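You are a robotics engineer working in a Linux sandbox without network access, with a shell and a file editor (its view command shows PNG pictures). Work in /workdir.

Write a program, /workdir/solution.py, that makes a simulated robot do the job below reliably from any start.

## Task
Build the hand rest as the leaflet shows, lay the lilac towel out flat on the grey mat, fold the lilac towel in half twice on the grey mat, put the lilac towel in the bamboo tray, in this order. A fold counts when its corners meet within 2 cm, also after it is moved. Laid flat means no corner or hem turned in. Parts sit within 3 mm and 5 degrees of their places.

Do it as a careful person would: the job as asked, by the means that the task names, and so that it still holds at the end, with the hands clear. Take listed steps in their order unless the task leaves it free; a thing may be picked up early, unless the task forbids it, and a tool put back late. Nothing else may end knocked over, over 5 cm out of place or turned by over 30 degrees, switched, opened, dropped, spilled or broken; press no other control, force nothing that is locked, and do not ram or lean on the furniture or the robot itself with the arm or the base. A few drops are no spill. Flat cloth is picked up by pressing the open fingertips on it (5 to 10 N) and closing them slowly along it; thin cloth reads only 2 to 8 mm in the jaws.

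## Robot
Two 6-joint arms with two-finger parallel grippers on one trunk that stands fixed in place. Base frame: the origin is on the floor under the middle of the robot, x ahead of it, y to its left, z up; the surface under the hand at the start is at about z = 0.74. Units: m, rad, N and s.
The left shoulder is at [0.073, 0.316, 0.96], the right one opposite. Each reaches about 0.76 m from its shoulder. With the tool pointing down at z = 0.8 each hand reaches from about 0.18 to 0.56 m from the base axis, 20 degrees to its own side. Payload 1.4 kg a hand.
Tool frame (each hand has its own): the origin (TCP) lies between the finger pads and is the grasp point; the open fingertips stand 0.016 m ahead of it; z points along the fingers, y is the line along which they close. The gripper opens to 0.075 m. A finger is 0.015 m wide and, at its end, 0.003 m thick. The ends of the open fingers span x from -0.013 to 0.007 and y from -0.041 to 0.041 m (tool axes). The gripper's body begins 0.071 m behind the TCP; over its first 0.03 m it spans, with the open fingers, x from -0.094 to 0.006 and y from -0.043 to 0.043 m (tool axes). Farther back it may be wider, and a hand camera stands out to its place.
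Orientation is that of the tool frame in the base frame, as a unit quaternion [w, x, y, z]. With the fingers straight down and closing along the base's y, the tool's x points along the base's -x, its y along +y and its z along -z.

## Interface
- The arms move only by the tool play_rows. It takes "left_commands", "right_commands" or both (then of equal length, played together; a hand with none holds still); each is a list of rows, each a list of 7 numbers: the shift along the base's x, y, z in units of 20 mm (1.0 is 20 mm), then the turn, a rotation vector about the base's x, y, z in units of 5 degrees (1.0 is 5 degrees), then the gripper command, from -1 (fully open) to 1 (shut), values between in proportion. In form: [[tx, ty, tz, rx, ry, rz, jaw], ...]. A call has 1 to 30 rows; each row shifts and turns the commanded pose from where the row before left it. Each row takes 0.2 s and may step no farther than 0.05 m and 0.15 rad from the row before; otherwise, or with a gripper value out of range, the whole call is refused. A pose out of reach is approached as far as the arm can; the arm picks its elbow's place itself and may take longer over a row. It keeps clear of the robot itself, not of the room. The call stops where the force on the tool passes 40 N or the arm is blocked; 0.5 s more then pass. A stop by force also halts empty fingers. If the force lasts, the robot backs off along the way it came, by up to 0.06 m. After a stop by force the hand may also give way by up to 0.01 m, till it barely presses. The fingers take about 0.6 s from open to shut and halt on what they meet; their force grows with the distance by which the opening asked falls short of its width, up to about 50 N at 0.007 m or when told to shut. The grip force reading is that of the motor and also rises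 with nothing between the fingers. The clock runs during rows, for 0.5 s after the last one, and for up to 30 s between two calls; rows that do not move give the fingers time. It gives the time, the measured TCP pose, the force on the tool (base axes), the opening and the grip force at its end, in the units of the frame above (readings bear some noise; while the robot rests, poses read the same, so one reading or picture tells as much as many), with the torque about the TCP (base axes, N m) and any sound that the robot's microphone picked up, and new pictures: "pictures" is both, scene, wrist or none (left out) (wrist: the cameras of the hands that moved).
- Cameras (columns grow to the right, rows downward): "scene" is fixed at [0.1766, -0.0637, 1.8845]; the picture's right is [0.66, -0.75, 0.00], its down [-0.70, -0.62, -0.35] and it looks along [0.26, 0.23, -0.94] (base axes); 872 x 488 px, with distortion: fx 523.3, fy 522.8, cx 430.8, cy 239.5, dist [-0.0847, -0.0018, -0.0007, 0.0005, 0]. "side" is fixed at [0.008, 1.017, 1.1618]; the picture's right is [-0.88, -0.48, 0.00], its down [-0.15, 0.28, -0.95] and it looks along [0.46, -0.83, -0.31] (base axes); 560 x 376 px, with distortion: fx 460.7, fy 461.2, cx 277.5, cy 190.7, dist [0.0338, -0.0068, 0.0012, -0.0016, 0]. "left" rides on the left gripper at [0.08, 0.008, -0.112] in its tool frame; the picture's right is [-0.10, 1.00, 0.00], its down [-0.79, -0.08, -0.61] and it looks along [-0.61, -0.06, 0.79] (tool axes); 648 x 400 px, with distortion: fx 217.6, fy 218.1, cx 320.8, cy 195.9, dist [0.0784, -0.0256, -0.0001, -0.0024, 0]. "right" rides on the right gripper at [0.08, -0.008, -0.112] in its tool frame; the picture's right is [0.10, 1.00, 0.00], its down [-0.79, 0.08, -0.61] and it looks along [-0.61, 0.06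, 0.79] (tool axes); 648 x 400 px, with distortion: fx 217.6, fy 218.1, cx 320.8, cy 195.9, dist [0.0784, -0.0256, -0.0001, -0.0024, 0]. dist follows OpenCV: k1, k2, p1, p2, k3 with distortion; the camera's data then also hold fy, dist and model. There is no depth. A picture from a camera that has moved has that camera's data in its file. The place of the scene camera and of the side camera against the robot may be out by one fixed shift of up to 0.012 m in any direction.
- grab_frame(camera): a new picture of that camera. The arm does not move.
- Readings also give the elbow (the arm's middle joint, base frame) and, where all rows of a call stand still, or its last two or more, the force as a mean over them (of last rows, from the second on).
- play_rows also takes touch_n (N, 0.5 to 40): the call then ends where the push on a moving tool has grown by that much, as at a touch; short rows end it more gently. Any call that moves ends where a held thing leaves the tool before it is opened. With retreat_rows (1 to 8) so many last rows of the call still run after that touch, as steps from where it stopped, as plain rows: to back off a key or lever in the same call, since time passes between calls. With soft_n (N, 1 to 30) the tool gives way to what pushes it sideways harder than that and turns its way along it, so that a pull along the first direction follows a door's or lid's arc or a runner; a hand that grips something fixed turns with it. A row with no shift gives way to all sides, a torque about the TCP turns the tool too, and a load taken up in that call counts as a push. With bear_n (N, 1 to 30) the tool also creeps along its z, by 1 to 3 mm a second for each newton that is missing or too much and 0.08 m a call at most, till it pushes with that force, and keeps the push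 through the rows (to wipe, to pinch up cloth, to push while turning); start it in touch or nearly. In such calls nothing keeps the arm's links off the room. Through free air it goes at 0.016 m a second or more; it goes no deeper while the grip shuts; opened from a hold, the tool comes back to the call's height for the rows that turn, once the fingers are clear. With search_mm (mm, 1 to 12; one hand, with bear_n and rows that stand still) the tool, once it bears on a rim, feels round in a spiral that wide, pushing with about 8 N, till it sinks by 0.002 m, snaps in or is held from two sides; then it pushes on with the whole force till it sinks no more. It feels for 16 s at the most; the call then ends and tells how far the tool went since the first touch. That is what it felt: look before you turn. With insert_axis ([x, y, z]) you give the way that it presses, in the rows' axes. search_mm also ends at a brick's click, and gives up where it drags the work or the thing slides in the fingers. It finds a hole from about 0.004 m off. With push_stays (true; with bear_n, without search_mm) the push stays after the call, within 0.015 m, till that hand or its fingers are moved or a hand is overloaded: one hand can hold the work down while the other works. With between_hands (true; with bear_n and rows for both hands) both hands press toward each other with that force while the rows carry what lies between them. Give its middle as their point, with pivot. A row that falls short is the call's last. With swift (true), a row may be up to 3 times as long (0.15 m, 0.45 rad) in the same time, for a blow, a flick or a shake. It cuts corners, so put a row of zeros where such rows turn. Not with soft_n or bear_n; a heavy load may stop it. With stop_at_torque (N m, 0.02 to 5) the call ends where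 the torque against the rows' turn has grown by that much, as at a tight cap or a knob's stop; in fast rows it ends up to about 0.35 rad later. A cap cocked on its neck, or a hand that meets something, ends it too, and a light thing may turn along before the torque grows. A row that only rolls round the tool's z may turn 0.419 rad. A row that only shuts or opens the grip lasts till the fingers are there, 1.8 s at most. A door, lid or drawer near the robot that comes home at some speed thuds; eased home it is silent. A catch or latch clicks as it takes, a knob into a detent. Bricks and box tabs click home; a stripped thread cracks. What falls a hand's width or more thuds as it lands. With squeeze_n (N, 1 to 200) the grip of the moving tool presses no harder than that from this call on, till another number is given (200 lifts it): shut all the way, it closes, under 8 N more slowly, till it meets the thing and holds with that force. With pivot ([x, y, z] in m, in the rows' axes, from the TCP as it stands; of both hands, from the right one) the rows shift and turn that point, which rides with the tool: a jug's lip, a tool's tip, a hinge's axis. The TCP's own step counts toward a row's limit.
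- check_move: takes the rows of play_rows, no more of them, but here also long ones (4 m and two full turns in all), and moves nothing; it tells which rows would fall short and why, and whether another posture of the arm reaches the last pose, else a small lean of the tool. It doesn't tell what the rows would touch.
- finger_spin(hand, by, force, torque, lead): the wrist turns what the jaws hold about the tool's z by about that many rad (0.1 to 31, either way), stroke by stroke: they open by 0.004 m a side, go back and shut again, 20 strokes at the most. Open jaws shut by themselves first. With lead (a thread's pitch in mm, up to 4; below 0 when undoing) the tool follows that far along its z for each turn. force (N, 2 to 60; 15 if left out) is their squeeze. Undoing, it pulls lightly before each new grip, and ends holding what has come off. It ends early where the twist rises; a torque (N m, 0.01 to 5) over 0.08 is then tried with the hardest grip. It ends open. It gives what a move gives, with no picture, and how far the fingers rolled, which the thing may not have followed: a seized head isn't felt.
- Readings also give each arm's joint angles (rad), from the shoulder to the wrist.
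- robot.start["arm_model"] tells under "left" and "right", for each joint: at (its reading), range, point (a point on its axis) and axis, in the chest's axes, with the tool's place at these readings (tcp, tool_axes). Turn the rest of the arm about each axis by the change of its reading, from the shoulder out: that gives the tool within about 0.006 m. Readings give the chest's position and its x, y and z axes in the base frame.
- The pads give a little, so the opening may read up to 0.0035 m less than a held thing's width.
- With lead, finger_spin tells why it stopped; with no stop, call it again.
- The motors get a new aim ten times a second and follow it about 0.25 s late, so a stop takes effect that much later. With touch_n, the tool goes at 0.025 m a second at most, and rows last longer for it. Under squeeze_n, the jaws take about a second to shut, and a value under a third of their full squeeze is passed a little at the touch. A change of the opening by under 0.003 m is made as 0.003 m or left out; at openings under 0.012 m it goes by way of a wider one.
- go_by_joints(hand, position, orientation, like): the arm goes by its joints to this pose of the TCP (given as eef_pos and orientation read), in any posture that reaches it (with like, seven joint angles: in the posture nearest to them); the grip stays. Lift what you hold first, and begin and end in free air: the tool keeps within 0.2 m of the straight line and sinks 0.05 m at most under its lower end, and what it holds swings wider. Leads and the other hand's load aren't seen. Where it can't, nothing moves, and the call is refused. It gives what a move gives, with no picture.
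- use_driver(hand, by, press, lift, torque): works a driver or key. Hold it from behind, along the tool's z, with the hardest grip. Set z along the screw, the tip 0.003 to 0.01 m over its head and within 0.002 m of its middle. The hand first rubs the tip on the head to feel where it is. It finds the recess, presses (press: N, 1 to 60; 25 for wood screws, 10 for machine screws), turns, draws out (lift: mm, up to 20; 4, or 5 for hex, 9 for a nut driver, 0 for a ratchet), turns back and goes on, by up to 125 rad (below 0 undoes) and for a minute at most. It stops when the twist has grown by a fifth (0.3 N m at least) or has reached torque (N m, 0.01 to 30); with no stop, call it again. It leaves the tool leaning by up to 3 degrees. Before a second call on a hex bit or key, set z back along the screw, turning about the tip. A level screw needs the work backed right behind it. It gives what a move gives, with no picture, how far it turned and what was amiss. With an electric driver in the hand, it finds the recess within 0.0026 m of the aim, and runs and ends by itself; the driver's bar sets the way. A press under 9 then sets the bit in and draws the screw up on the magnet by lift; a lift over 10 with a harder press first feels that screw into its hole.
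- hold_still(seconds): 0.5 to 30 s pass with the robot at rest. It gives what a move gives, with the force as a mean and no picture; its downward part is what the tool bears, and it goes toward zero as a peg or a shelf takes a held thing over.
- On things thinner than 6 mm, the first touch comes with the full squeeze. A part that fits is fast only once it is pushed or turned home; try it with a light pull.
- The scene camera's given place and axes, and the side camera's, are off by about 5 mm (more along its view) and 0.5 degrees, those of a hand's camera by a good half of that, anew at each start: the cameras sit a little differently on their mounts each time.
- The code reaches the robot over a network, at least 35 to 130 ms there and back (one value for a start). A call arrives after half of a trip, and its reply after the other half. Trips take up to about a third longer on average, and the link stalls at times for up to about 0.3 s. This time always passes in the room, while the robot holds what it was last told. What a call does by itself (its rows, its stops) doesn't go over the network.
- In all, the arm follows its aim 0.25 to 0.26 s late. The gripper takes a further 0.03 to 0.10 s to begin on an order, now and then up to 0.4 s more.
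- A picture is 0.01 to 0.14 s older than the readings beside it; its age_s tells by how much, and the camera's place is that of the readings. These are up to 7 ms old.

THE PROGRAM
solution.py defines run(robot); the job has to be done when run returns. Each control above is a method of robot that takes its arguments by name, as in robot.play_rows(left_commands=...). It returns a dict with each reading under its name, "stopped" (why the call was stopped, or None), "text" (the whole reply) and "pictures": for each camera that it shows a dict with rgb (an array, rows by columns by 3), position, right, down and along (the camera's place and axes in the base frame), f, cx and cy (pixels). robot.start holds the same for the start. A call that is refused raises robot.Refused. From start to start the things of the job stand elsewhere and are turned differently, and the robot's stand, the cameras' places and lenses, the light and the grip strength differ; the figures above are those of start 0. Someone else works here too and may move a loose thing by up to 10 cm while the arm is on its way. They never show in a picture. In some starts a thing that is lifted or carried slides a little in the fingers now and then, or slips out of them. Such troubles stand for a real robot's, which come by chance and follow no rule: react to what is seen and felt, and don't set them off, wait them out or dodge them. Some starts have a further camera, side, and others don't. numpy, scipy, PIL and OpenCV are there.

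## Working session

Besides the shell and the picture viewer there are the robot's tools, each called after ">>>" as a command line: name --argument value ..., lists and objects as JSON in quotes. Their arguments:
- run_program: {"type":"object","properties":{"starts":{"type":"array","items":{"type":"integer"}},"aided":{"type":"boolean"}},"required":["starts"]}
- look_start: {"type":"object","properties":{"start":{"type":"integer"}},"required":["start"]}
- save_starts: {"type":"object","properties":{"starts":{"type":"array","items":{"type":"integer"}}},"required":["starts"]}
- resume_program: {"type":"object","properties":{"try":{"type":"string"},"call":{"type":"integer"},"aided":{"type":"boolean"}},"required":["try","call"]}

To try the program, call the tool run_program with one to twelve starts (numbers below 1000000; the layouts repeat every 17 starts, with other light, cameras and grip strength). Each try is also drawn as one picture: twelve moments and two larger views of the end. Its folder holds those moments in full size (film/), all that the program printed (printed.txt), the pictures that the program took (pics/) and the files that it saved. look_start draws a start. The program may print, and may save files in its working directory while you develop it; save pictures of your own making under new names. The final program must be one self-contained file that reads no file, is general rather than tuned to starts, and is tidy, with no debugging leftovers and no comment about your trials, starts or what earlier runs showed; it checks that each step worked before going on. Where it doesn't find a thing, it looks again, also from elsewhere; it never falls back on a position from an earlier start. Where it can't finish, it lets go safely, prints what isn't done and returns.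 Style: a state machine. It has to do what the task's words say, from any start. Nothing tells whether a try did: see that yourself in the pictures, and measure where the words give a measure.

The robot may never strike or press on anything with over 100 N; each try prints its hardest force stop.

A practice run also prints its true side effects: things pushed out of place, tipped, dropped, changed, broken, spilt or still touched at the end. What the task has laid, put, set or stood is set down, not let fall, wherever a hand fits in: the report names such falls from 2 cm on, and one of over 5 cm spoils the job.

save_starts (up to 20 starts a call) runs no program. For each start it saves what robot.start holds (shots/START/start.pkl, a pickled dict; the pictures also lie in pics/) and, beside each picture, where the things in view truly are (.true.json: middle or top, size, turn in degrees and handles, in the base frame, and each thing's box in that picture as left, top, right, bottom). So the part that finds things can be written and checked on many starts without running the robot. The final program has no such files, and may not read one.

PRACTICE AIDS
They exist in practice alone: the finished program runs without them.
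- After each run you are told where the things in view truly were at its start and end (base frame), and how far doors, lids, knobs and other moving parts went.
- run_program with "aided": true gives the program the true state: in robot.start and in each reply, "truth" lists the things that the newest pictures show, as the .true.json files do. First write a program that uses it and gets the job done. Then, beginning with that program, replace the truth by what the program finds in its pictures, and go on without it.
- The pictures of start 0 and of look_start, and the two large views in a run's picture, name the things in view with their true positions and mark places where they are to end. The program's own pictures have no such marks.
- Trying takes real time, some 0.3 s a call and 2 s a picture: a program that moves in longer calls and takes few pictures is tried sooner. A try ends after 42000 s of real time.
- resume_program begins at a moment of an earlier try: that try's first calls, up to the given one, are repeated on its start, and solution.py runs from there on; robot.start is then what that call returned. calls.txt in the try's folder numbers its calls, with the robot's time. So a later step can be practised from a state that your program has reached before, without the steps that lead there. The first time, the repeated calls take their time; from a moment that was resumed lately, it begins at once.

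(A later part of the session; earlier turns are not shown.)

>>> run_program --starts '[46,47,48,49,50,51,52,53,54,55,56,57]' --aided true

```text
start 46: the program ran to its end; ended at 799 s after 491 calls; force stops 0; side effects: none; picture: runs/080_start46/film.png
truly, at the start (base frame, m): hand rest foot middle [0.419, 0.344, 0.749], turned 5.0 degrees; wrist cushion middle [0.409, 0.523, 0.76], turned 23.0 degrees; gold post middle [0.406, 0.256, 0.772], turned -168.0 degrees; gold post middle [0.286, 0.349, 0.772], turned -92.0 degrees; gold post middle [0.505, 0.264, 0.772], turned 27.0 degrees; lilac towel middle [0.383, -0.278, 0.759], its own corners [[0.479, -0.212, 0.745], [0.421, -0.321, 0.743], [0.403, -0.403, 0.743], [0.287, -0.179, 0.75]], 36% lying open; grey mat top [0.462, 0.05, 0.741], turned -90.0 degrees; tray top [0.627, -0.28, 0.745], turned -90.0 degrees
truly, at the end (base frame, m): hand rest foot middle [0.436, 0.424, 0.749], turned 20.0 degrees; wrist cushion middle [0.435, 0.423, 0.821], turned 20.0 degrees; gold post middle [0.436, 0.423, 0.779], turned -142.0 degrees; gold post middle [0.502, 0.448, 0.779], turned -86.0 degrees; gold post middle [0.37, 0.399, 0.779], turned 51.0 degrees; lilac towel middle [0.62, -0.274, 0.757], its own corners [[0.549, -0.199, 0.753], [0.551, -0.206, 0.748], [0.553, -0.211, 0.766], [0.552, -0.192, 0.76]], 27% lying open; grey mat top [0.462, 0.05, 0.741], turned -90.0 degrees; tray top [0.627, -0.28, 0.745], turned -90.0 degrees

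start 47: the program ran to its end; ended at 1527 s after 961 calls; force stops 0; side effects: none; picture: runs/080_start47/film.png
truly, at the start (base frame, m): hand rest foot middle [0.543, 0.184, 0.75], turned 22.0 degrees; wrist cushion middle [0.484, 0.371, 0.76], turned 153.0 degrees; gold post middle [0.354, 0.191, 0.772], turned 122.0 degrees; gold post middle [0.307, 0.284, 0.772], turned 37.0 degrees; gold post middle [0.328, 0.425, 0.772], turned 48.0 degrees; lilac towel middle [0.406, -0.406, 0.76], its own corners [[0.474, -0.311, 0.743], [0.444, -0.439, 0.743], [0.47, -0.498, 0.749], [0.274, -0.355, 0.75]], 33% lying open; grey mat top [0.462, -0.05, 0.741], turned -90.0 degrees; tray top [0.627, -0.38, 0.745], turned -90.0 degrees
truly, at the end (base frame, m): hand rest foot middle [0.451, 0.288, 0.749], turned -23.0 degrees; wrist cushion middle [0.451, 0.288, 0.821], turned 156.0 degrees; gold post middle [0.515, 0.261, 0.779], turned 136.0 degrees; gold post middle [0.451, 0.288, 0.779], turned 38.0 degrees; gold post middle [0.387, 0.316, 0.779], turned 26.0 degrees; lilac towel middle [0.438, -0.02, 0.745], its own corners [[0.288, -0.166, 0.747], [0.584, -0.167, 0.746], [0.579, 0.128, 0.745], [0.285, 0.125, 0.753]], 100% lying open; grey mat top [0.462, -0.05, 0.741], turned -90.0 degrees; tray top [0.627, -0.38, 0.745], turned -90.0 degrees

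start 48: the program ran to its end; ended at 902 s after 550 calls; force stops 0; side effects: none; picture: runs/080_start48/film.png
truly, at the start (base frame, m): hand rest foot middle [0.499, 0.163, 0.75], turned 104.0 degrees; wrist cushion middle [0.564, 0.401, 0.76], turned -101.0 degrees; gold post middle [0.398, 0.257, 0.772], turned -81.0 degrees; gold post middle [0.321, 0.201, 0.772], turned -136.0 degrees; gold post middle [0.359, 0.355, 0.772], turned 1.0 degrees; lilac towel middle [0.418, -0.344, 0.759], its own corners [[0.498, -0.263, 0.744], [0.453, -0.372, 0.742], [0.452, -0.464, 0.743], [0.313, -0.255, 0.749]], 35% lying open; grey mat top [0.462, -0.05, 0.741], turned -90.0 degrees; tray top [0.627, -0.38, 0.745], turned -90.0 degrees
truly, at the end (base frame, m): hand rest foot middle [0.433, 0.417, 0.749], turned 104.0 degrees; wrist cushion middle [0.433, 0.417, 0.821], turned -76.0 degrees; gold post middle [0.433, 0.417, 0.779], turned -55.0 degrees; gold post middle [0.45, 0.35, 0.779], turned -107.0 degrees; gold post middle [0.416, 0.485, 0.779], turned 18.0 degrees; lilac towel middle [0.632, -0.376, 0.757], its own corners [[0.565, -0.299, 0.753], [0.559, -0.313, 0.75], [0.565, -0.308, 0.767], [0.56, -0.299, 0.757]], 28% lying open; grey mat top [0.462, -0.05, 0.741], turned -90.0 degrees; tray top [0.627, -0.38, 0.745], turned -90.0 degrees

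start 49: the program ran to its end; ended at 697 s after 437 calls; force stops 0; side effects: none; picture: runs/080_start49/film.png
truly, at the start (base frame, m): hand rest foot middle [0.577, 0.367, 0.75], turned 45.0 degrees; wrist cushion middle [0.411, 0.507, 0.76], turned 1.0 degrees; gold post middle [0.421, 0.426, 0.772], turned -106.0 degrees; gold post middle [0.339, 0.568, 0.772], turned 125.0 degrees; gold post middle [0.347, 0.389, 0.772], turned -55.0 degrees; lilac towel middle [0.451, -0.23, 0.761], its own corners [[0.549, -0.17, 0.743], [0.489, -0.274, 0.743], [0.484, -0.34, 0.75], [0.357, -0.132, 0.75]], 30% lying open; grey mat top [0.512, 0.15, 0.741], turned -90.0 degrees; tray top [0.677, -0.18, 0.745], turned -90.0 degrees
truly, at the end (base frame, m): hand rest foot middle [0.461, 0.522, 0.749], turned 135.0 degrees; wrist cushion middle [0.46, 0.522, 0.821], turned -45.0 degrees; gold post middle [0.411, 0.572, 0.779], turned -87.0 degrees; gold post middle [0.51, 0.473, 0.779], turned 101.0 degrees; gold post middle [0.46, 0.522, 0.779], turned -44.0 degrees; lilac towel middle [0.409, 0.217, 0.754], its own corners [[0.344, 0.285, 0.749], [0.341, 0.274, 0.746], [0.33, 0.278, 0.767], [0.337, 0.296, 0.746]], 28% lying open; grey mat top [0.512, 0.15, 0.741], turned -90.0 degrees; tray top [0.677, -0.18, 0.745], turned -90.0 degrees

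start 50: the program ran to its end; ended at 1199 s after 733 calls; force stops 0; side effects: none; picture: runs/080_start50/film.png
truly, at the start (base frame, m): hand rest foot middle [0.55, 0.405, 0.749], turned -6.0 degrees; wrist cushion middle [0.522, 0.624, 0.76], turned -84.0 degrees; gold post middle [0.317, 0.486, 0.772], turned 125.0 degrees; gold post middle [0.415, 0.543, 0.772], turned -125.0 degrees; gold post middle [0.361, 0.43, 0.772], turned -21.0 degrees; lilac towel middle [0.385, -0.184, 0.76], its own corners [[0.463, -0.1, 0.743], [0.417, -0.221, 0.742], [0.448, -0.274, 0.746], [0.255, -0.127, 0.749]], 34% lying open; grey mat top [0.462, 0.15, 0.741], turned -90.0 degrees; tray top [0.627, -0.18, 0.745], turned -90.0 degrees
truly, at the end (base frame, m): hand rest foot middle [0.362, 0.647, 0.749], turned 54.0 degrees; wrist cushion middle [0.362, 0.647, 0.821], turned -125.0 degrees; gold post middle [0.362, 0.647, 0.779], turned 138.0 degrees; gold post middle [0.403, 0.705, 0.779], turned 143.0 degrees; gold post middle [0.322, 0.591, 0.779], turned 4.0 degrees; lilac towel middle [0.628, -0.191, 0.757], its own corners [[0.566, -0.128, 0.748], [0.548, -0.131, 0.764], [0.546, -0.117, 0.752], [0.569, -0.117, 0.752]], 28% lying open; grey mat top [0.462, 0.15, 0.741], turned -90.0 degrees; tray top [0.627, -0.18, 0.745], turned -90.0 degrees

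start 51: the program ran to its end; ended at 875 s after 541 calls; force stops 0; side effects: none; picture: runs/080_start51/film.png
truly, at the start (base frame, m): hand rest foot middle [0.501, 0.342, 0.75], turned -159.0 degrees; wrist cushion middle [0.499, 0.481, 0.76], turned -3.0 degrees; gold post middle [0.276, 0.423, 0.772], turned 84.0 degrees; gold post middle [0.305, 0.332, 0.772], turned -16.0 degrees; gold post middle [0.288, 0.472, 0.772], turned -135.0 degrees; lilac towel middle [0.339, -0.218, 0.76], its own corners [[0.403, -0.126, 0.743], [0.368, -0.259, 0.743], [0.385, -0.331, 0.743], [0.221, -0.157, 0.749]], 36% lying open; grey mat top [0.412, 0.1, 0.741], turned -90.0 degrees; tray top [0.577, -0.23, 0.745], turned -90.0 degrees; leaflet middle [0.764, 0.412, 0.873], turned -90.0 degrees; bamboo tray middle [0.577, -0.23, 0.752], turned -90.0 degrees
truly, at the end (base frame, m): hand rest foot middle [0.349, 0.616, 0.749], turned -160.0 degrees; wrist cushion middle [0.349, 0.616, 0.821], turned 21.0 degrees; gold post middle [0.349, 0.616, 0.779], turned 98.0 degrees; gold post middle [0.283, 0.591, 0.779], turned 34.0 degrees; gold post middle [0.414, 0.641, 0.779], turned -128.0 degrees; lilac towel middle [0.575, -0.227, 0.757], its own corners [[0.498, -0.153, 0.758], [0.495, -0.175, 0.766], [0.512, -0.161, 0.748], [0.505, -0.149, 0.754]], 27% lying open; grey mat top [0.412, 0.1, 0.741], turned -90.0 degrees; tray top [0.577, -0.23, 0.745], turned -90.0 degrees

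start 52: the program ran to its end; ended at 997 s after 614 calls; force stops 0; side effects: none; picture: runs/080_start52/film.png
truly, at the start (base frame, m): hand rest foot middle [0.505, 0.261, 0.75], turned -171.0 degrees; wrist cushion middle [0.525, 0.435, 0.76], turned 7.0 degrees; gold post middle [0.376, 0.37, 0.772], turned -170.0 degrees; gold post middle [0.597, 0.348, 0.772], turned 2.0 degrees; gold post middle [0.32, 0.334, 0.772], turned 140.0 degrees; lilac towel middle [0.421, -0.288, 0.761], its own corners [[0.495, -0.207, 0.743], [0.45, -0.32, 0.742], [0.476, -0.394, 0.754], [0.302, -0.215, 0.749]], 32% lying open; grey mat top [0.512, 0.05, 0.741], turned -90.0 degrees; tray top [0.677, -0.28, 0.745], turned -90.0 degrees
truly, at the end (base frame, m): hand rest foot middle [0.426, 0.542, 0.749], turned -141.0 degrees; wrist cushion middle [0.427, 0.543, 0.821], turned 38.0 degrees; gold post middle [0.482, 0.586, 0.779], turned 121.0 degrees; gold post middle [0.372, 0.499, 0.779], turned 29.0 degrees; gold post middle [0.427, 0.542, 0.779], turned 165.0 degrees; lilac towel middle [0.404, 0.039, 0.749], its own corners [[0.33, -0.093, 0.753], [0.341, -0.113, 0.744], [0.351, 0.179, 0.744], [0.325, 0.194, 0.745]], 52% lying open; grey mat top [0.512, 0.05, 0.741], turned -90.0 degrees; tray top [0.677, -0.28, 0.745], turned -90.0 degrees

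start 53: the program ran to its end; ended at 784 s after 509 calls; force stops 0; side effects: none; picture: runs/080_start53/film.png
truly, at the start (base frame, m): hand rest foot middle [0.381, 0.238, 0.749], turned 84.0 degrees; wrist cushion middle [0.63, 0.198, 0.76], turned 3.0 degrees; gold post middle [0.485, 0.31, 0.772], turned -2.0 degrees; gold post middle [0.636, 0.278, 0.772], turned -178.0 degrees; gold post middle [0.346, 0.414, 0.772], turned -141.0 degrees; lilac towel middle [0.43, -0.365, 0.759], its own corners [[0.523, -0.297, 0.743], [0.468, -0.412, 0.743], [0.462, -0.482, 0.745], [0.324, -0.272, 0.749]], 36% lying open; grey mat top [0.512, -0.05, 0.741], turned -90.0 degrees; tray top [0.677, -0.38, 0.745], turned -90.0 degrees
truly, at the end (base frame, m): hand rest foot middle [0.407, 0.359, 0.749], turned 54.0 degrees; wrist cushion middle [0.408, 0.36, 0.821], turned 54.0 degrees; gold post middle [0.449, 0.416, 0.779], turned 12.0 degrees; gold post middle [0.408, 0.359, 0.779], turned -165.0 degrees; gold post middle [0.367, 0.302, 0.779], turned -163.0 degrees; lilac towel middle [0.491, -0.037, 0.745], its own corners [[0.337, -0.172, 0.751], [0.341, 0.112, 0.75], [0.637, 0.108, 0.747], [0.633, -0.188, 0.749]], 99% lying open; grey mat top [0.512, -0.05, 0.741], turned -90.0 degrees; tray top [0.677, -0.38, 0.745], turned -90.0 degrees

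start 54: the program ran to its end; ended at 1201 s after 757 calls; force stops 0; side effects: none; picture: runs/080_start54/film.png
truly, at the start (base frame, m): hand rest foot middle [0.641, 0.435, 0.749], turned 78.0 degrees; wrist cushion middle [0.494, 0.513, 0.76], turned 64.0 degrees; gold post middle [0.383, 0.397, 0.772], turned -6.0 degrees; gold post middle [0.342, 0.414, 0.772], turned 12.0 degrees; gold post middle [0.388, 0.564, 0.772], turned -144.0 degrees; lilac towel middle [0.442, -0.239, 0.759], its own corners [[0.511, -0.144, 0.743], [0.48, -0.274, 0.743], [0.515, -0.323, 0.746], [0.297, -0.2, 0.75]], 35% lying open; grey mat top [0.512, 0.1, 0.741], turned -90.0 degrees; tray top [0.677, -0.23, 0.745], turned -90.0 degrees
truly, at the end (base frame, m): hand rest foot middle [0.477, 0.47, 0.749], turned 167.0 degrees; wrist cushion middle [0.478, 0.47, 0.821], turned -12.0 degrees; gold post middle [0.546, 0.456, 0.779], turned 120.0 degrees; gold post middle [0.409, 0.485, 0.779], turned 18.0 degrees; gold post middle [0.477, 0.47, 0.779], turned -162.0 degrees; lilac towel middle [0.659, -0.236, 0.757], its own corners [[0.581, -0.167, 0.748], [0.588, -0.183, 0.77], [0.587, -0.172, 0.76], [0.585, -0.159, 0.758]], 27% lying open; grey mat top [0.512, 0.1, 0.741], turned -90.0 degrees; tray top [0.677, -0.23, 0.745], turned -90.0 degrees

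start 55: the program ran to its end; ended at 1202 s after 752 calls; force stops 0; side effects: none; picture: runs/080_start55/film.png
truly, at the start (base frame, m): hand rest foot middle [0.438, 0.254, 0.749], turned 3.0 degrees; wrist cushion middle [0.497, 0.426, 0.76], turned 62.0 degrees; gold post middle [0.285, 0.263, 0.772], turned -144.0 degrees; gold post middle [0.32, 0.411, 0.772], turned -6.0 degrees; gold post middle [0.262, 0.48, 0.772], turned 33.0 degrees; lilac towel middle [0.353, -0.375, 0.76], its own corners [[0.427, -0.286, 0.743], [0.387, -0.411, 0.743], [0.424, -0.462, 0.746], [0.212, -0.331, 0.751]], 34% lying open; grey mat top [0.412, 0.0, 0.741], turned -90.0 degrees; tray top [0.577, -0.33, 0.745], turned -90.0 degrees; leaflet middle [0.74, 0.274, 0.873], turned -83.0 degrees
truly, at the end (base frame, m): hand rest foot middle [0.414, 0.521, 0.749], turned 78.0 degrees; wrist cushion middle [0.413, 0.521, 0.821], turned 78.0 degrees; gold post middle [0.4, 0.452, 0.779], turned -111.0 degrees; gold post middle [0.428, 0.59, 0.779], turned 9.0 degrees; gold post middle [0.414, 0.52, 0.779], turned 23.0 degrees; lilac towel middle [0.407, -0.015, 0.745], its own corners [[0.549, 0.135, 0.744], [0.557, -0.162, 0.744], [0.261, -0.164, 0.746], [0.259, 0.126, 0.757]], 100% lying open; grey mat top [0.412, 0.0, 0.741], turned -90.0 degrees; tray top [0.577, -0.33, 0.745], turned -90.0 degrees

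start 56: the program ran to its end; ended at 1080 s after 677 calls; force stops 0; side effects: none; picture: runs/080_start56/film.png
truly, at the start (base frame, m): hand rest foot middle [0.508, 0.223, 0.75], turned -34.0 degrees; wrist cushion middle [0.545, 0.417, 0.76], turned 38.0 degrees; gold post middle [0.297, 0.236, 0.772], turned -71.0 degrees; gold post middle [0.324, 0.344, 0.772], turned -22.0 degrees; gold post middle [0.38, 0.306, 0.772], turned 90.0 degrees; lilac towel middle [0.369, -0.29, 0.759], its own corners [[0.456, -0.215, 0.743], [0.41, -0.335, 0.743], [0.414, -0.399, 0.747], [0.248, -0.214, 0.748]], 35% lying open; grey mat top [0.462, 0.0, 0.741], turned -90.0 degrees; tray top [0.627, -0.33, 0.745], turned -90.0 degrees; bamboo tray middle [0.627, -0.33, 0.752], turned -90.0 degrees
truly, at the end (base frame, m): hand rest foot middle [0.423, 0.481, 0.749], turned 26.0 degrees; wrist cushion middle [0.423, 0.482, 0.821], turned 27.0 degrees; gold post middle [0.359, 0.45, 0.779], turned -30.0 degrees; gold post middle [0.485, 0.512, 0.779], turned -7.0 degrees; gold post middle [0.423, 0.481, 0.779], turned 114.0 degrees; lilac towel middle [0.628, -0.334, 0.757], its own corners [[0.553, -0.275, 0.767], [0.554, -0.259, 0.76], [0.56, -0.26, 0.754], [0.558, -0.268, 0.749]], 28% lying open; grey mat top [0.462, 0.0, 0.741], turned -90.0 degrees; tray top [0.627, -0.33, 0.745], turned -90.0 degrees

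start 57: the program ran to its end; ended at 991 s after 617 calls; force stops 0; side effects: none; picture: runs/080_start57/film.png
truly, at the start (base frame, m): hand rest foot middle [0.553, 0.252, 0.75], turned 123.0 degrees; wrist cushion middle [0.565, 0.485, 0.76], turned 18.0 degrees; gold post middle [0.395, 0.343, 0.772], turned 165.0 degrees; gold post middle [0.336, 0.367, 0.772], turned -79.0 degrees; gold post middle [0.376, 0.445, 0.772], turned 54.0 degrees; lilac towel middle [0.381, -0.246, 0.76], its own corners [[0.458, -0.172, 0.744], [0.412, -0.275, 0.742], [0.43, -0.348, 0.749], [0.272, -0.162, 0.749]], 32% lying open; grey mat top [0.462, 0.05, 0.741], turned -90.0 degrees; tray top [0.627, -0.28, 0.745], turned -90.0 degrees
truly, at the end (base frame, m): hand rest foot middle [0.376, 0.568, 0.749], turned -147.0 degrees; wrist cushion middle [0.377, 0.568, 0.821], turned 33.0 degrees; gold post middle [0.317, 0.53, 0.779], turned -161.0 degrees; gold post middle [0.376, 0.568, 0.779], turned -53.0 degrees; gold post middle [0.434, 0.607, 0.779], turned 69.0 degrees; lilac towel middle [0.442, 0.026, 0.745], its own corners [[0.292, 0.172, 0.747], [0.286, -0.113, 0.75], [0.583, -0.125, 0.744], [0.588, 0.172, 0.744]], 100% lying open; grey mat top [0.462, 0.05, 0.741], turned -90.0 degrees; tray top [0.627, -0.28, 0.745], turned -90.0 degrees
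```

```bash
cd /workdir; K=bow,left python3 dev/s_h.py 080 | cut -c1-170;  python3 dev/s_t.py 080 700 | sed 's/@[0-9]*://g; s/g[0-9][0-9]* / /g; s/ TRAY w[0-9.]*//g; s/ CHECK//g; s/hang /h/g; s/F\([12]\) 0\.[0-9]*/F\1/g'
```

```text
80_46 0.0 -0.001 0.026 0.02 0.012 L-12   8 R -5  14 |r 4.2 -13   9,-12   3, -7  -6 G16/27 |4.8 -11  13, -9   8,-10  -8 G21/25 
80_47 0.0 -0.001 0.026 0.02 0.012 L -1  13 R -8  16 |r 4.7  -2  14, -1  14,  2  11 G14/19 |7.0   2  16,  1  13,  0   7 G16/16 
80_48 0.0 -0.001 0.026 0.02 0.008 L  2   9 R -2  19 |r 4.4   2  13,  5   7,  7   7 G13/21 |6.5   6  14,  1  14,  6   5 G15/16 
80_50 0.0 -0.001 0.026 0.028 0.008 L  9  17 R -8  18 |l 4.3  10  13, -7  17,  1   8 G18/30 |3.6  12  13, -7  17, -5   9 G19/29 
80_51 0.0 -0.001 0.026 0.028 0.008 L -7  13 R-10  16 |r 4.2  -8  14, -6  22,  1  13 G23/31 |4.9  -4  15,  2  20,  4   5 G20/18 
80_52 0.0 -0.001 0.026 0.028 0.012 L-25  15 R-11  20 
80_53 0.0 -0.001 0.026 0.028 0.012 L  0   9 R -8  17 |r 5.0   1  14, -3  25,  9  25 G27/29 |6.5  -2  18, -7  24, -4  22 G25/10 
80_54 0.0 -0.001 0.026 0.02 0.008 L -7  11 R-23  21 
80_55 0.0 -0.001 0.026 0.02 0.008 L 22  16 R  3  15 |r 4.3  24  14,  9  13,  5   5 G28/36 |5.8  24  14,  6  15,  2   2 G28/21 f:a hand with the towel was stop;
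80_56 0.0 -0.001 0.026 0.02 0.012 L -2   9 R -7  18 |r 4.5  -3   9, -7   9, -2   1 G11/29 |6.7   2   8, -4   9, -5  -7 G17/16 
80_57 0.0 -0.001 0.026 0.02 0.012 L  1   8 R -7  10 |r 4.4   1  11,  2  11,  7   5 G11/20 |4.8   0  11,  0  13, -3  -3 G16/18 
80_46 0.0 -0.005 0.029 0.028 0.012 L -4   3 R -7   7 |r 4.2  -6   5, -3  14,  5   0 G16/29 |7.0  -2   7,  1  14,  2  -5 G19/23 
80_47 0.0 -0.005 0.029 0.028 0.012 L-12   5 R -4  12 |r 4.4 -12   4,-15   9,-14   1 G17/20 |6.8  -5   6, -7  11,-11   0 G13/17 
80_48 0.0 -0.005 0.029 0.028 0.012 L -3   3 R -8  18 |r 4.1  -3   6, -6  12, -2  12 G13/18 |6.3  -2   8, -5  13, -6   6 G14/23 
80_49 0.0 -0.005 0.029 0.028 0.012 L  4  10 R -3   9 |l 4.6   3  11, -4  22,-11   4 G22/30 p:the folded towel's closed corn;p:the folded towel's closed corn;p:the folded 
80_51 0.0 -0.005 0.029 0.02 0.012 L -4   3 R -4  18 |l 3.8  -9   8,-15   8,-10  -8 G17/20 |6.3  -6  12,-13   8,-17 -14 G28/25 
80_52 0.0 -0.005 0.029 0.02 0.012 L  8   8 R-11  15 |r 4.7   7  16,  7  16, 17  13 G21/26 |4.7   5  13,  7  13,  9   1 G15/16 
80_53 0.0 -0.005 0.029 0.02 0.012 L -4   2 R-23  18 
80_54 0.0 -0.005 0.029 0.028 0.008 L -2  11 R -6  18 |l 4.0  -3   9,-13   9, -8  -2 G16/18 |3.8   4   8,  6  -5,  8 -16 G24/25 
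80_55 0.0 -0.005 0.029 0.028 0.008 L 12   9 R 15  14 |r 4.3  14   6, 11  13, -2   1 G18/29 |3.6  19   6, 23  10,  3  -4 G25/33 f:a hand with the towel was stop;
80_56 0.0 -0.005 0.029 0.028 0.008 L  1   7 R -6  17 |r 4.2   0   7, -5   8,  8   6 G13/21 |6.7   3   7, -3   8, -1  -1 G 9/12 
80_57 0.0 -0.005 0.029 0.028 0.008 L  1   6 R -3  15 |r 4.4   2  11, -4  15,  0  13 G16/24 |3.6   5   8,  2  10,  0   1 G10/15 
80_46 0.02 -0.001 0.026 0.02 0.008 L116   7 R103   2 f:a hand with the towel was stop;
80_47 0.02 -0.001 0.026 0.028 0.008 L 74   6 R 73  -4 f:a hand with the towel was stop;
80_48 0.02 -0.001 0.026 0.02 0.008 L 96   8 R 83   3 f:a hand with the towel was stop;
80_50 0.02 -0.001 0.026 0.028 0.012 L  3  14 R-15  15 |l 4.0   2   9,-15  10, -5   1 G18/22 |5.0   3  11,-20  10,-18  -4 G26/22 
80_51 0.02 -0.001 0.026 0.02 0.008 L -4  10 R -7  18 |l 4.2  -4  13,-13  18, -8  15 G22/25 |4.6   1  14,-12  12,-14   4 G18/19 
80_52 0.02 -0.001 0.026 0.028 0.012 L -2  14 R-11  19 |r 4.7   1  19,  7  31, 16  34 G38/33 |4.7   7  18, 12  30, 16  30 G34/28 
80_53 0.02 -0.001 0.026 0.02 0.012 L 82   5 R 66   4 f:a hand with the towel was stop;
80_54 0.02 -0.001 0.026 0.02 0.012 L-10   7 R -5  18 |l 3.7 -10   9,-18   0,-15 -13 G23/27 |3.7   4  10, -9  -6,-10 -19 G32/31 
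80_55 0.02 -0.001 0.026 0.028 0.012 L 93   3 R 96  -1 f:a hand with the towel was stop;
80_56 0.02 -0.001 0.026 0.02 0.012 L108  10 R 77  16 f:a hand with the towel was stop;
80_57 0.02 -0.001 0.026 0.028 0.008 L 71   9 R 37  17 f:a hand with the towel was stop;
80_46 0.02 -0.005 0.029 0.028 0.012 L125   9 R128  -1 f:a hand with the towel was stop;
80_47 0.02 -0.005 0.029 0.02 0.012 L112  -2 R148  -8 f:a hand with the towel was stop;
80_48 0.02 -0.005 0.029 0.028 0.008 L 85  -3 R 93  -2 f:a hand with the towel was stop;
80_50 0.02 -0.005 0.029 0.02 0.012 L  2   5 R -6  25 |l 4.3   0   1,-11   3,  2  -4 G15/48 |7.3   3   6,-14   2,-10 -10 G21/13 
80_52 0.02 -0.005 0.029 0.02 0.008 L 81  16 R 72   4 f:a hand with the towel was stop;
80_53 0.02 -0.005 0.029 0.028 0.008 L 85  -3 R 90 -10 f:a hand with the towel was stop;
80_54 0.02 -0.005 0.029 0.028 0.008 L  2   3 R -4  16 |l 3.9   2   6,-14   2,-13  -8 G21/14 |5.2   7   8,-22   5,-20  -7 G31/17 
80_55 0.02 -0.005 0.029 0.02 0.008 L 66  -5 R 86   4 f:a hand with the towel was stop;
80_56 0.02 -0.005 0.029 0.028 0.012 L129  14 R118   3 f:a hand with the towel was stop;
80_57 0.02 -0.005 0.029 0.02 0.008 L106   3 R 89  -2 f:a hand with the towel was stop;
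46 t=798.6 k F p p p c 0.36 drag 0.93 h0.97 F1 !(a hand with the towel was stopped on its way) 0.69 h0.99 F1 F2 0.27 ridge 0.53 h1.0 F1 ! 0.67 h1.0 F1 F2 0.27
47 t=1520.0 k F p p p c 0.33 drag 0.89 h1.0 F1 F2 0.25 ridge 0.66 !(the towel slipped out of the fingers) 0.52 !(a corner of the towel is not where it was) 0.52 h0.57 !(a hand did not get down to the towel) 0.57 h0.99 F1 !(a hand with the towel was stopped on its way) 0.61 h0.64 h0.62 h0.62 drag 0.58 h0.68 drag 0.48 h0.84 h1.0 F1 F2 0.26 ridge 0.51 h0.79 h0.97 F1 ! 0.69 h0.73 ! 0.57 h0.84 h0.97 h1.0 !(fold the towel
48 t=901.7 k F p p p c 0.35 drag 0.86 h1.0 F1 !(a hand with the towel was stopped on its way) 0.65 h0.63 h0.64 h1.0 F1 F2 0.26 ridge 0.61 h0.99 F1 ! 0.64 h0.97 F1 F2 0.28
49 t=696.6 k C F p p p c !(the cushion is not in the hand) c 0.3 drag 0.86 drag 0.48 drag 0.56 h0.72 h0.97 h1.0 F1 F2 TRAY !(the folded towel's closed corner could not b) 0.28 TRAY ! 0.28 TRAY ! 0.28 TRAY ! 0.28 TRAY ! 0.28 TRAY ! 0.28 !(put the towel in the tray)
50 t=1198.6 k F F p p p c 0.34 drag 0.53 h1.0 F1 F2 0.27 ridge 0.4 h0.39 drag 0.39 h0.33 drag 0.56 h0.91 h1.0 F1 F2 0.27 ridge 0.46 h0.88 h1.0 F1 F2 0.28
51 t=874.5 k F p p p c 0.36 drag 0.8 h0.98 F1 F2 0.28 ridge 0.51 h0.66 h0.99 F1 F2 0.27 ridge 0.54 h0.76 h0.98 F1 F2 0.27
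52 t=997.0 k F p p p c 0.32 drag 0.87 h0.91 h1.0 F1 F2 0.28 ridge 0.66 h0.72 h0.75 h0.98 F1 F2 0.27 ridge 0.47 h0.67 h0.98 F1 !(a hand with the towel was stopped on its way) 0.6 h1.0 F1g30
53 t=775.5 k F p p p c 0.36 drag 0.54 h0.99 F1 ridge 0.51 h0.98 F1 !(a hand with the towel was stopped on its way) 0.64 h1.0 F1 F2 0.27 ridge 0.44 h1.0 F1 ! 0.62 h0.99 !(fold the towel once, fold the towel again, p)
54 t=1200.5 k C F !(the foot is not in the hand) F p p p c 0.35 drag 0.72 h0.98 F1 F2 0.28 ridge 0.48 h0.59 h0.99 F1 !(the towel could not be pinched) 0.52 h0.53 h0.52 h0.53 h0.98 h1.0 F1 F2 0.27 ridge 0.64 h0.97 h1.0 F1 F2 0.27
55 t=1193.5 k F p p p c 0.34 drag 0.52 h0.99 F1 !(a hand with the towel was stopped on its way) 0.51 F2 0.26 ridge 0.53 h0.71 h0.99 F1 ! 0.66 h0.65 drag !(a hand did not get over the towel) 0.65 ! 0.68 !(a hand did not get down to the towel) 0.68 drag 0.4 h0.96 h0.99 F1 ! 0.51 F2 0.27 ridge 0.33 h1.0 F1 ! 0.61 h0.63 ! 0.63 drag 0.54 h0.58 h1.0 !(fold the towel once, fold the towel again, p)
56 t=1079.9 k F p p p c 0.35 drag 0.5 h0.99 F1 !(a hand with the towel was stopped on its way) 0.65 h0.67 h0.68 h1.0 F1 F2 0.27 ridge 0.43 !(the towel slipped out of the fingers) 0.48 h0.54 h0.98 F1 ! 0.68 h0.71 h0.96 ! 0.97 h1.0 F1 F2 0.28
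57 t=984.3 k F p p p c 0.32 drag 0.84 h1.0 F1 F2 0.26 ridge 0.5 h0.74 h0.99 F1 !(a hand with the towel was stopped on its way) 0.65 h0.66 h0.99 F1 F2 0.26 ridge 0.48 h0.98 F1 ! 0.57 ridge 0.57 h0.71 h1.0 !(fold the towel once, fold the towel again, p)
```

```bash
cd /workdir && wc -l src/*.py && cat b.sh build.sh && cat src/60_towel.py
```

```text
    47 src/00_head.py
   157 src/10_geom.py
   137 src/20_camera.py
   262 src/30_rig.py
   174 src/40_calib.py
   268 src/45_parts_sight.py
   207 src/50_towel_sight.py
   168 src/55_transfer.py
   257 src/57_assembly.py
   208 src/60_towel.py
   238 src/65_towel_steps.py
   222 src/90_job.py
  2345 total
#!/bin/bash
cd /workdir; cat dev/j.py dev/x.py > dev/_t.py; ./build.sh dev/_t.py
#!/bin/bash
cd /workdir
python3 - "$@" <<'PY'
import sys,glob
parts=[open(f).read().strip('\n') for f in sorted(glob.glob('src/*.py'))]
open('lib.py','w').write('\n\n\n'.join(parts)+'\n')
parts+=[open(f).read().strip('\n') for f in sys.argv[1:]]
open('solution.py','w').write('\n\n\n'.join(parts)+'\n')
PY
python3 -m py_compile solution.py && wc -l solution.py
# ---------------------------------------------------------------------------------------------
# Pinching cloth
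# ---------------------------------------------------------------------------------------------

# The inner fingertip stands on the cloth at the point; the outer one begins a width away, lower by the step.
# Where inward is zero, both close evenly on the point.
Pinch = collections.namedtuple("Pinch", "cost hand point inward width step yaw tilt")

PINCH_DEPTHS = (0.024, 0.030, 0.036)
PRESS = 7.0


def pinch_pose(pinch, opening, height=0.0):
    lean = turn(np.arcsin(min(0.74, pinch.step / (opening + 0.003))) * np.cross(pinch.inward, UP))
    return tip_pose(pinch.point + height * UP - lean @ pinch.inward * opening / 2,
                    lean @ tool_axes(pinch.yaw, pinch.tilt))


def shut_to(pinch):
    """The opening down to which the fingers slide along the table before they grip."""
    return 0.005 + 0.6 * pinch.step


def key_poses(pinch):
    return [pinch_pose(pinch, *at) for at in ((pinch.width, 0.0), (shut_to(pinch), 0.0), (pinch.width, 0.05))]


def is_reached(pinch):
    return all(pinch.hand.reaches(*pose) for pose in key_poses(pinch))


def is_clear(pinch, boxes):
    return all(clearance(pose.points(hand_shape(pinch.width)), boxes) > 0.006 for pose in key_poses(pinch))


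def plan_pinch(hand, edge, boxes, depth=PINCH_DEPTHS[0], step=0.002, askew=0.6, cost=lambda pinch: 0.0):
    """The best way to stand one finger so deep inside an edge or corner and the other just outside, or None."""
    point, width = at_height(edge.tip + depth * edge.inward, MAT_Z + step), depth + 0.008 + step / 2
    radial, pinches = azimuth(hand.side, point), []
    for half, off in itertools.product((-1, 1), np.linspace(-askew, askew, 1 + 2 * round(askew / 0.075))):
        inward = turn(off * UP) @ edge.inward
        roll = wrap(heading(inward) + half * np.pi / 2 - radial)
        for tilt in np.arange(0, 0.7, 0.05) if abs(roll) < 1.95 else []:
            pinch = Pinch(tilt + 1.5 * abs(off) + 0.05 * abs(roll), hand, point, inward, width, step, radial + roll, tilt)
            if is_reached(pinch):
                if is_clear(pinch, boxes):
                    pinches.append(pinch._replace(cost=pinch.cost + cost(pinch)))
                break
    return min(pinches, key=lambda pinch: pinch.cost, default=None)


def stand_over(rig, places, height=0.1):
    """Takes each open hand to where its camera looks down on a point, with the given yaw."""
    routes = {}
    for hand, (point, yaw) in places.items():
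        hand.opening = OPEN
        tips = at_height(point, MAT_Z + height)
        tips -= 0.1 * np.clip(hand.least_tilt(tips, tool_axes(yaw)), 0.0, 0.6) * bearing(azimuth(hand.side, tips))
        pose = hand.route([tips], [tool_axes(yaw)])[0]
        is_near = norm((hand.fingertips - point)[:2]) < 0.33 and hand.position[2] < TRAVEL_Z + 0.02
        routes[hand.side] = [pose] if is_near else hand.way_to(*pose)
    if rig.follow(routes):
        raise Trouble("a hand did not get over the towel")


def closing_rows(pinch):
    """Rows that slide the outer fingertip along the table up to the inner one, ever more slowly."""
    openings = shut_to(pinch) + (min(pinch.width, pinch.hand.width) - shut_to(pinch)) * np.linspace(1, 0, 11) ** 1.4
    poses = [pinch.hand.read_for(*pinch_pose(pinch, opening)) for opening in openings]
    return [row_for(after[0] - before[0], turn_between(before[1], after[1]), opening)
            for before, after, opening in zip(poses, poses[1:], openings[1:])]


def pinch_up(rig, pinches, least=0.001, squeeze=200):
    """Presses the inner fingertips on the cloth, slides the outer ones slowly up to them, grips and lifts a little.

    Jaws that read less than the least have not got enough cloth, and open again."""
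    for pinch in pinches:
        pinch.hand.opening = pinch.width
    if rig.follow({p.hand.side: [pinch_pose(p, p.width, 0.045), pinch_pose(p, p.width, 0.02)] for p in pinches}):
        raise Trouble("a hand did not get down to the towel")
    for pinch in pinches:
        pinch.hand.move(*pinch_pose(pinch, pinch.width, MAT_Z + pinch.step - 0.014 - pinch.point[2]), touch_n=4)
    LOG("touch", *[p.hand.fingertips for p in pinches])
    rig.play({p.hand.side: [row_for(0 * X, 0 * X, p.width)] * 2 for p in pinches}, bear_n=PRESS, squeeze_n=squeeze)
    LOG("bear", *[p.hand.fingertips for p in pinches])
    for _ in range(3):
        stopped = rig.play({p.hand.side: closing_rows(p) for p in pinches}, bear_n=PRESS)
        if "left the tool" not in (stopped or "") or min(p.hand.width for p in pinches) < 0.016:
            break
    for pinch in pinches:
        pinch.hand.opening = 0.0
    rig.play({p.hand.side: [row_for(0 * X, 0 * X, 0.0)] * 2 for p in pinches})
    LOG("shut", *[p.hand.fingertips for p in pinches])
    rig.follow({p.hand.side: [p.hand.pose.raised(0.015)] for p in pinches}, speed=0.05)
    rig.note("pinched")
    for pinch in pinches:
        if pinch.hand.width < least:
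            pinch.hand.move(*pinch.hand.pose.raised(-0.01))
            let_go(rig, {pinch.hand: -pinch.inward})


def carry(rig, ways, speed=0.15):
    """Moves the fingertips of each hand through its points, with its orientations there, and checks the hold.

    The last leg is a call of its own, which takes up what the soft joints have left over."""
    routes = {hand: hand.route(*way) for hand, way in ways.items()}
    for legs in (slice(0, -1), slice(-1, None)):
        stopped = rig.follow({hand.side: route[legs] for hand, route in routes.items()}, speed=speed)
        if "left the tool" in (stopped or "") or not all(hand.holds for hand in ways):
            raise Trouble("the towel slipped out of the fingers")
        if stopped and any(norm(hand.position - route[legs][-1].middle) > 0.025 for hand, route in routes.items()):
            raise Trouble("a hand with the towel was stopped on its way")
    LOG("off", *[hand.fingertips - way[0][-1] for hand, way in ways.items()])


def let_go(rig, outward, sweep=0.0, opening=0.036):
    """Opens the outer fingers while the inner ones stay, then draws the hands outward by the sweep, and up."""
    for hand in outward:
        hand.opening = opening
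    rig.play({hand.side: [row_for(0.004 * away, 0 * X, width) for width in np.linspace(0.012, opening, 4)]
              for hand, away in outward.items()})
    rig.follow({hand.side: [Solid(hand.position + sweep * away + rise * UP, hand.axes) for rise in (0.004, 0.06)]
                for hand, away in outward.items()}, speed=0.12)


def put_cloth_down(rig, middle):
    """Lays whatever cloth the hands still hold down across this place on the mat, and lets go."""
    holding = [hand for hand in rig.hands.values() if hand.holds and hand.fingertips[2] > MAT_Z + 0.05]
    if holding:
        start = np.mean([hand.fingertips for hand in holding], 0)
        shift = at_height(middle - 0.12 * X, MAT_Z + 0.02) - start
        with contextlib.suppress(Trouble):
            carry(rig, {hand: upright(hand, hand.fingertips + np.linspace(0 * X, shift, 7)[1:], tool_yaw(hand.axes))
                        for hand in holding})
    for hand in rig.hands.values():
        if hand.opening == 0.0:
            hand.grip(0.04, rows=3)


def close_look(hand, corner, z=CLOTH_Z):
    """The corner as the hand's own camera sees it from above."""
    outline = Outline.find(hand.look(), Chart.around(corner.tip, 0.075, 0.001), z)
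    if outline is None:
        raise Trouble("the towel is not where it was")
    near = [found for found in outline.corners(0.035)
            if norm(found.tip - corner.tip) < 0.03 and found.inward @ corner.inward > 0.5]
    if not near and corner.score > 0.5:
        raise Trouble("a corner of the towel is not where it was")
    seen = max(near, key=lambda found: found.score * np.exp(-norm(found.tip - corner.tip) / 0.02),
               default=outline.outermost(corner.inward, corner.tip))
    LOG("look", hand.side, seen.tip, seen.tip - corner.tip, seen.score)
    return seen


def plan_corners(corners, boxes, depth=PINCH_DEPTHS[0], earlier=None):
    """A pinch for each hand's corner that keeps it off the other hand and near its earlier yaw; None if none."""
    def cost(pinch):
        camera = pinch.point - 0.11 * bearing(pinch.yaw)
        crowding = sum(5 * max(0.0, 0.22 - norm((camera - corner.tip)[:2]))
                       for hand, corner in corners.items() if hand is not pinch.hand)
        return crowding + (2.0 * (abs(wrap(pinch.yaw - earlier[pinch.hand].yaw)) > 0.9) if earlier else 0.0)

    pinches = {hand: plan_pinch(hand, corner, boxes, depth, cost=cost) for hand, corner in corners.items()}
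    return None if None in pinches.values() else pinches


def take_corners(rig, corners, boxes):
    """Pinches each hand's corner by its tip, a little deeper each time that it misses; gives the pinches."""
    corners, pinches = dict(corners), plan_corners(corners, boxes)
    for depth in PINCH_DEPTHS if pinches else []:
        free = [hand for hand in corners if not hand.holds]
        stand_over(rig, {hand: (pinches[hand].point, pinches[hand].yaw) for hand in free})
        for hand in free:
            corners[hand] = close_look(hand, corners[hand])
        closer = plan_corners(corners, boxes, depth, pinches)
        for hand in free:
            point = at_height(corners[hand].tip + depth * corners[hand].inward, pinches[hand].point[2])
            pinches[hand] = closer[hand] if closer else pinches[hand]._replace(point=point, width=depth + 0.009)
        pinch_up(rig, [pinches[hand] for hand in free])
        if all(hand.holds for hand in corners):
            return pinches
    raise Trouble("a corner of the towel could not be pinched")


def upright(hand, points, yaws):
    """The points, and orientations with the fingers down at these yaws or as near to them as the arm gets."""
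    orientations = []
    for point, yaw in zip(points, np.broadcast_to(yaws, len(points))):
        radial = azimuth(hand.side, point)
        choices = [tool_axes(radial + roll) for roll in np.linspace(np.clip(yaw - radial, -1.8, 1.8), 0.0, 12)]
        orientations.append(next((axes for axes in choices if -0.1 < hand.least_tilt(point, axes) < np.inf), choices[-1]))
    return points, orientations


def arch(start, end, rise):
    """Points from one place over to another; they come down gently, so that cloth stays taut behind the hand."""
    shares = np.array([0.05, 0.15, 0.3, 0.45, 0.6, 0.75, 0.88, 1.0])[:, None]
    heights = np.array([0.3, 0.7, 1.0, 0.95, 0.72, 0.42, 0.18, 0.0])[:, None]
    return start + shares * (end - start) + rise * heights * UP


def hem_yaw(pinch, hem, goal_hem, goal_inward):
    """The yaw that has the pinched corner lying untwisted when its hem and inside point the new ways."""
    tab = bearing(pinch.yaw) * np.sign(bearing(pinch.yaw) @ hem)
    goal_tab = np.cross(UP, goal_inward) * np.sign(np.cross(UP, goal_inward) @ goal_hem)
    return (pinch.yaw + wrap(heading(goal_hem) - heading(hem))
            + wrap(heading(goal_tab) - heading(goal_hem)) - wrap(heading(tab) - heading(hem)))
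```

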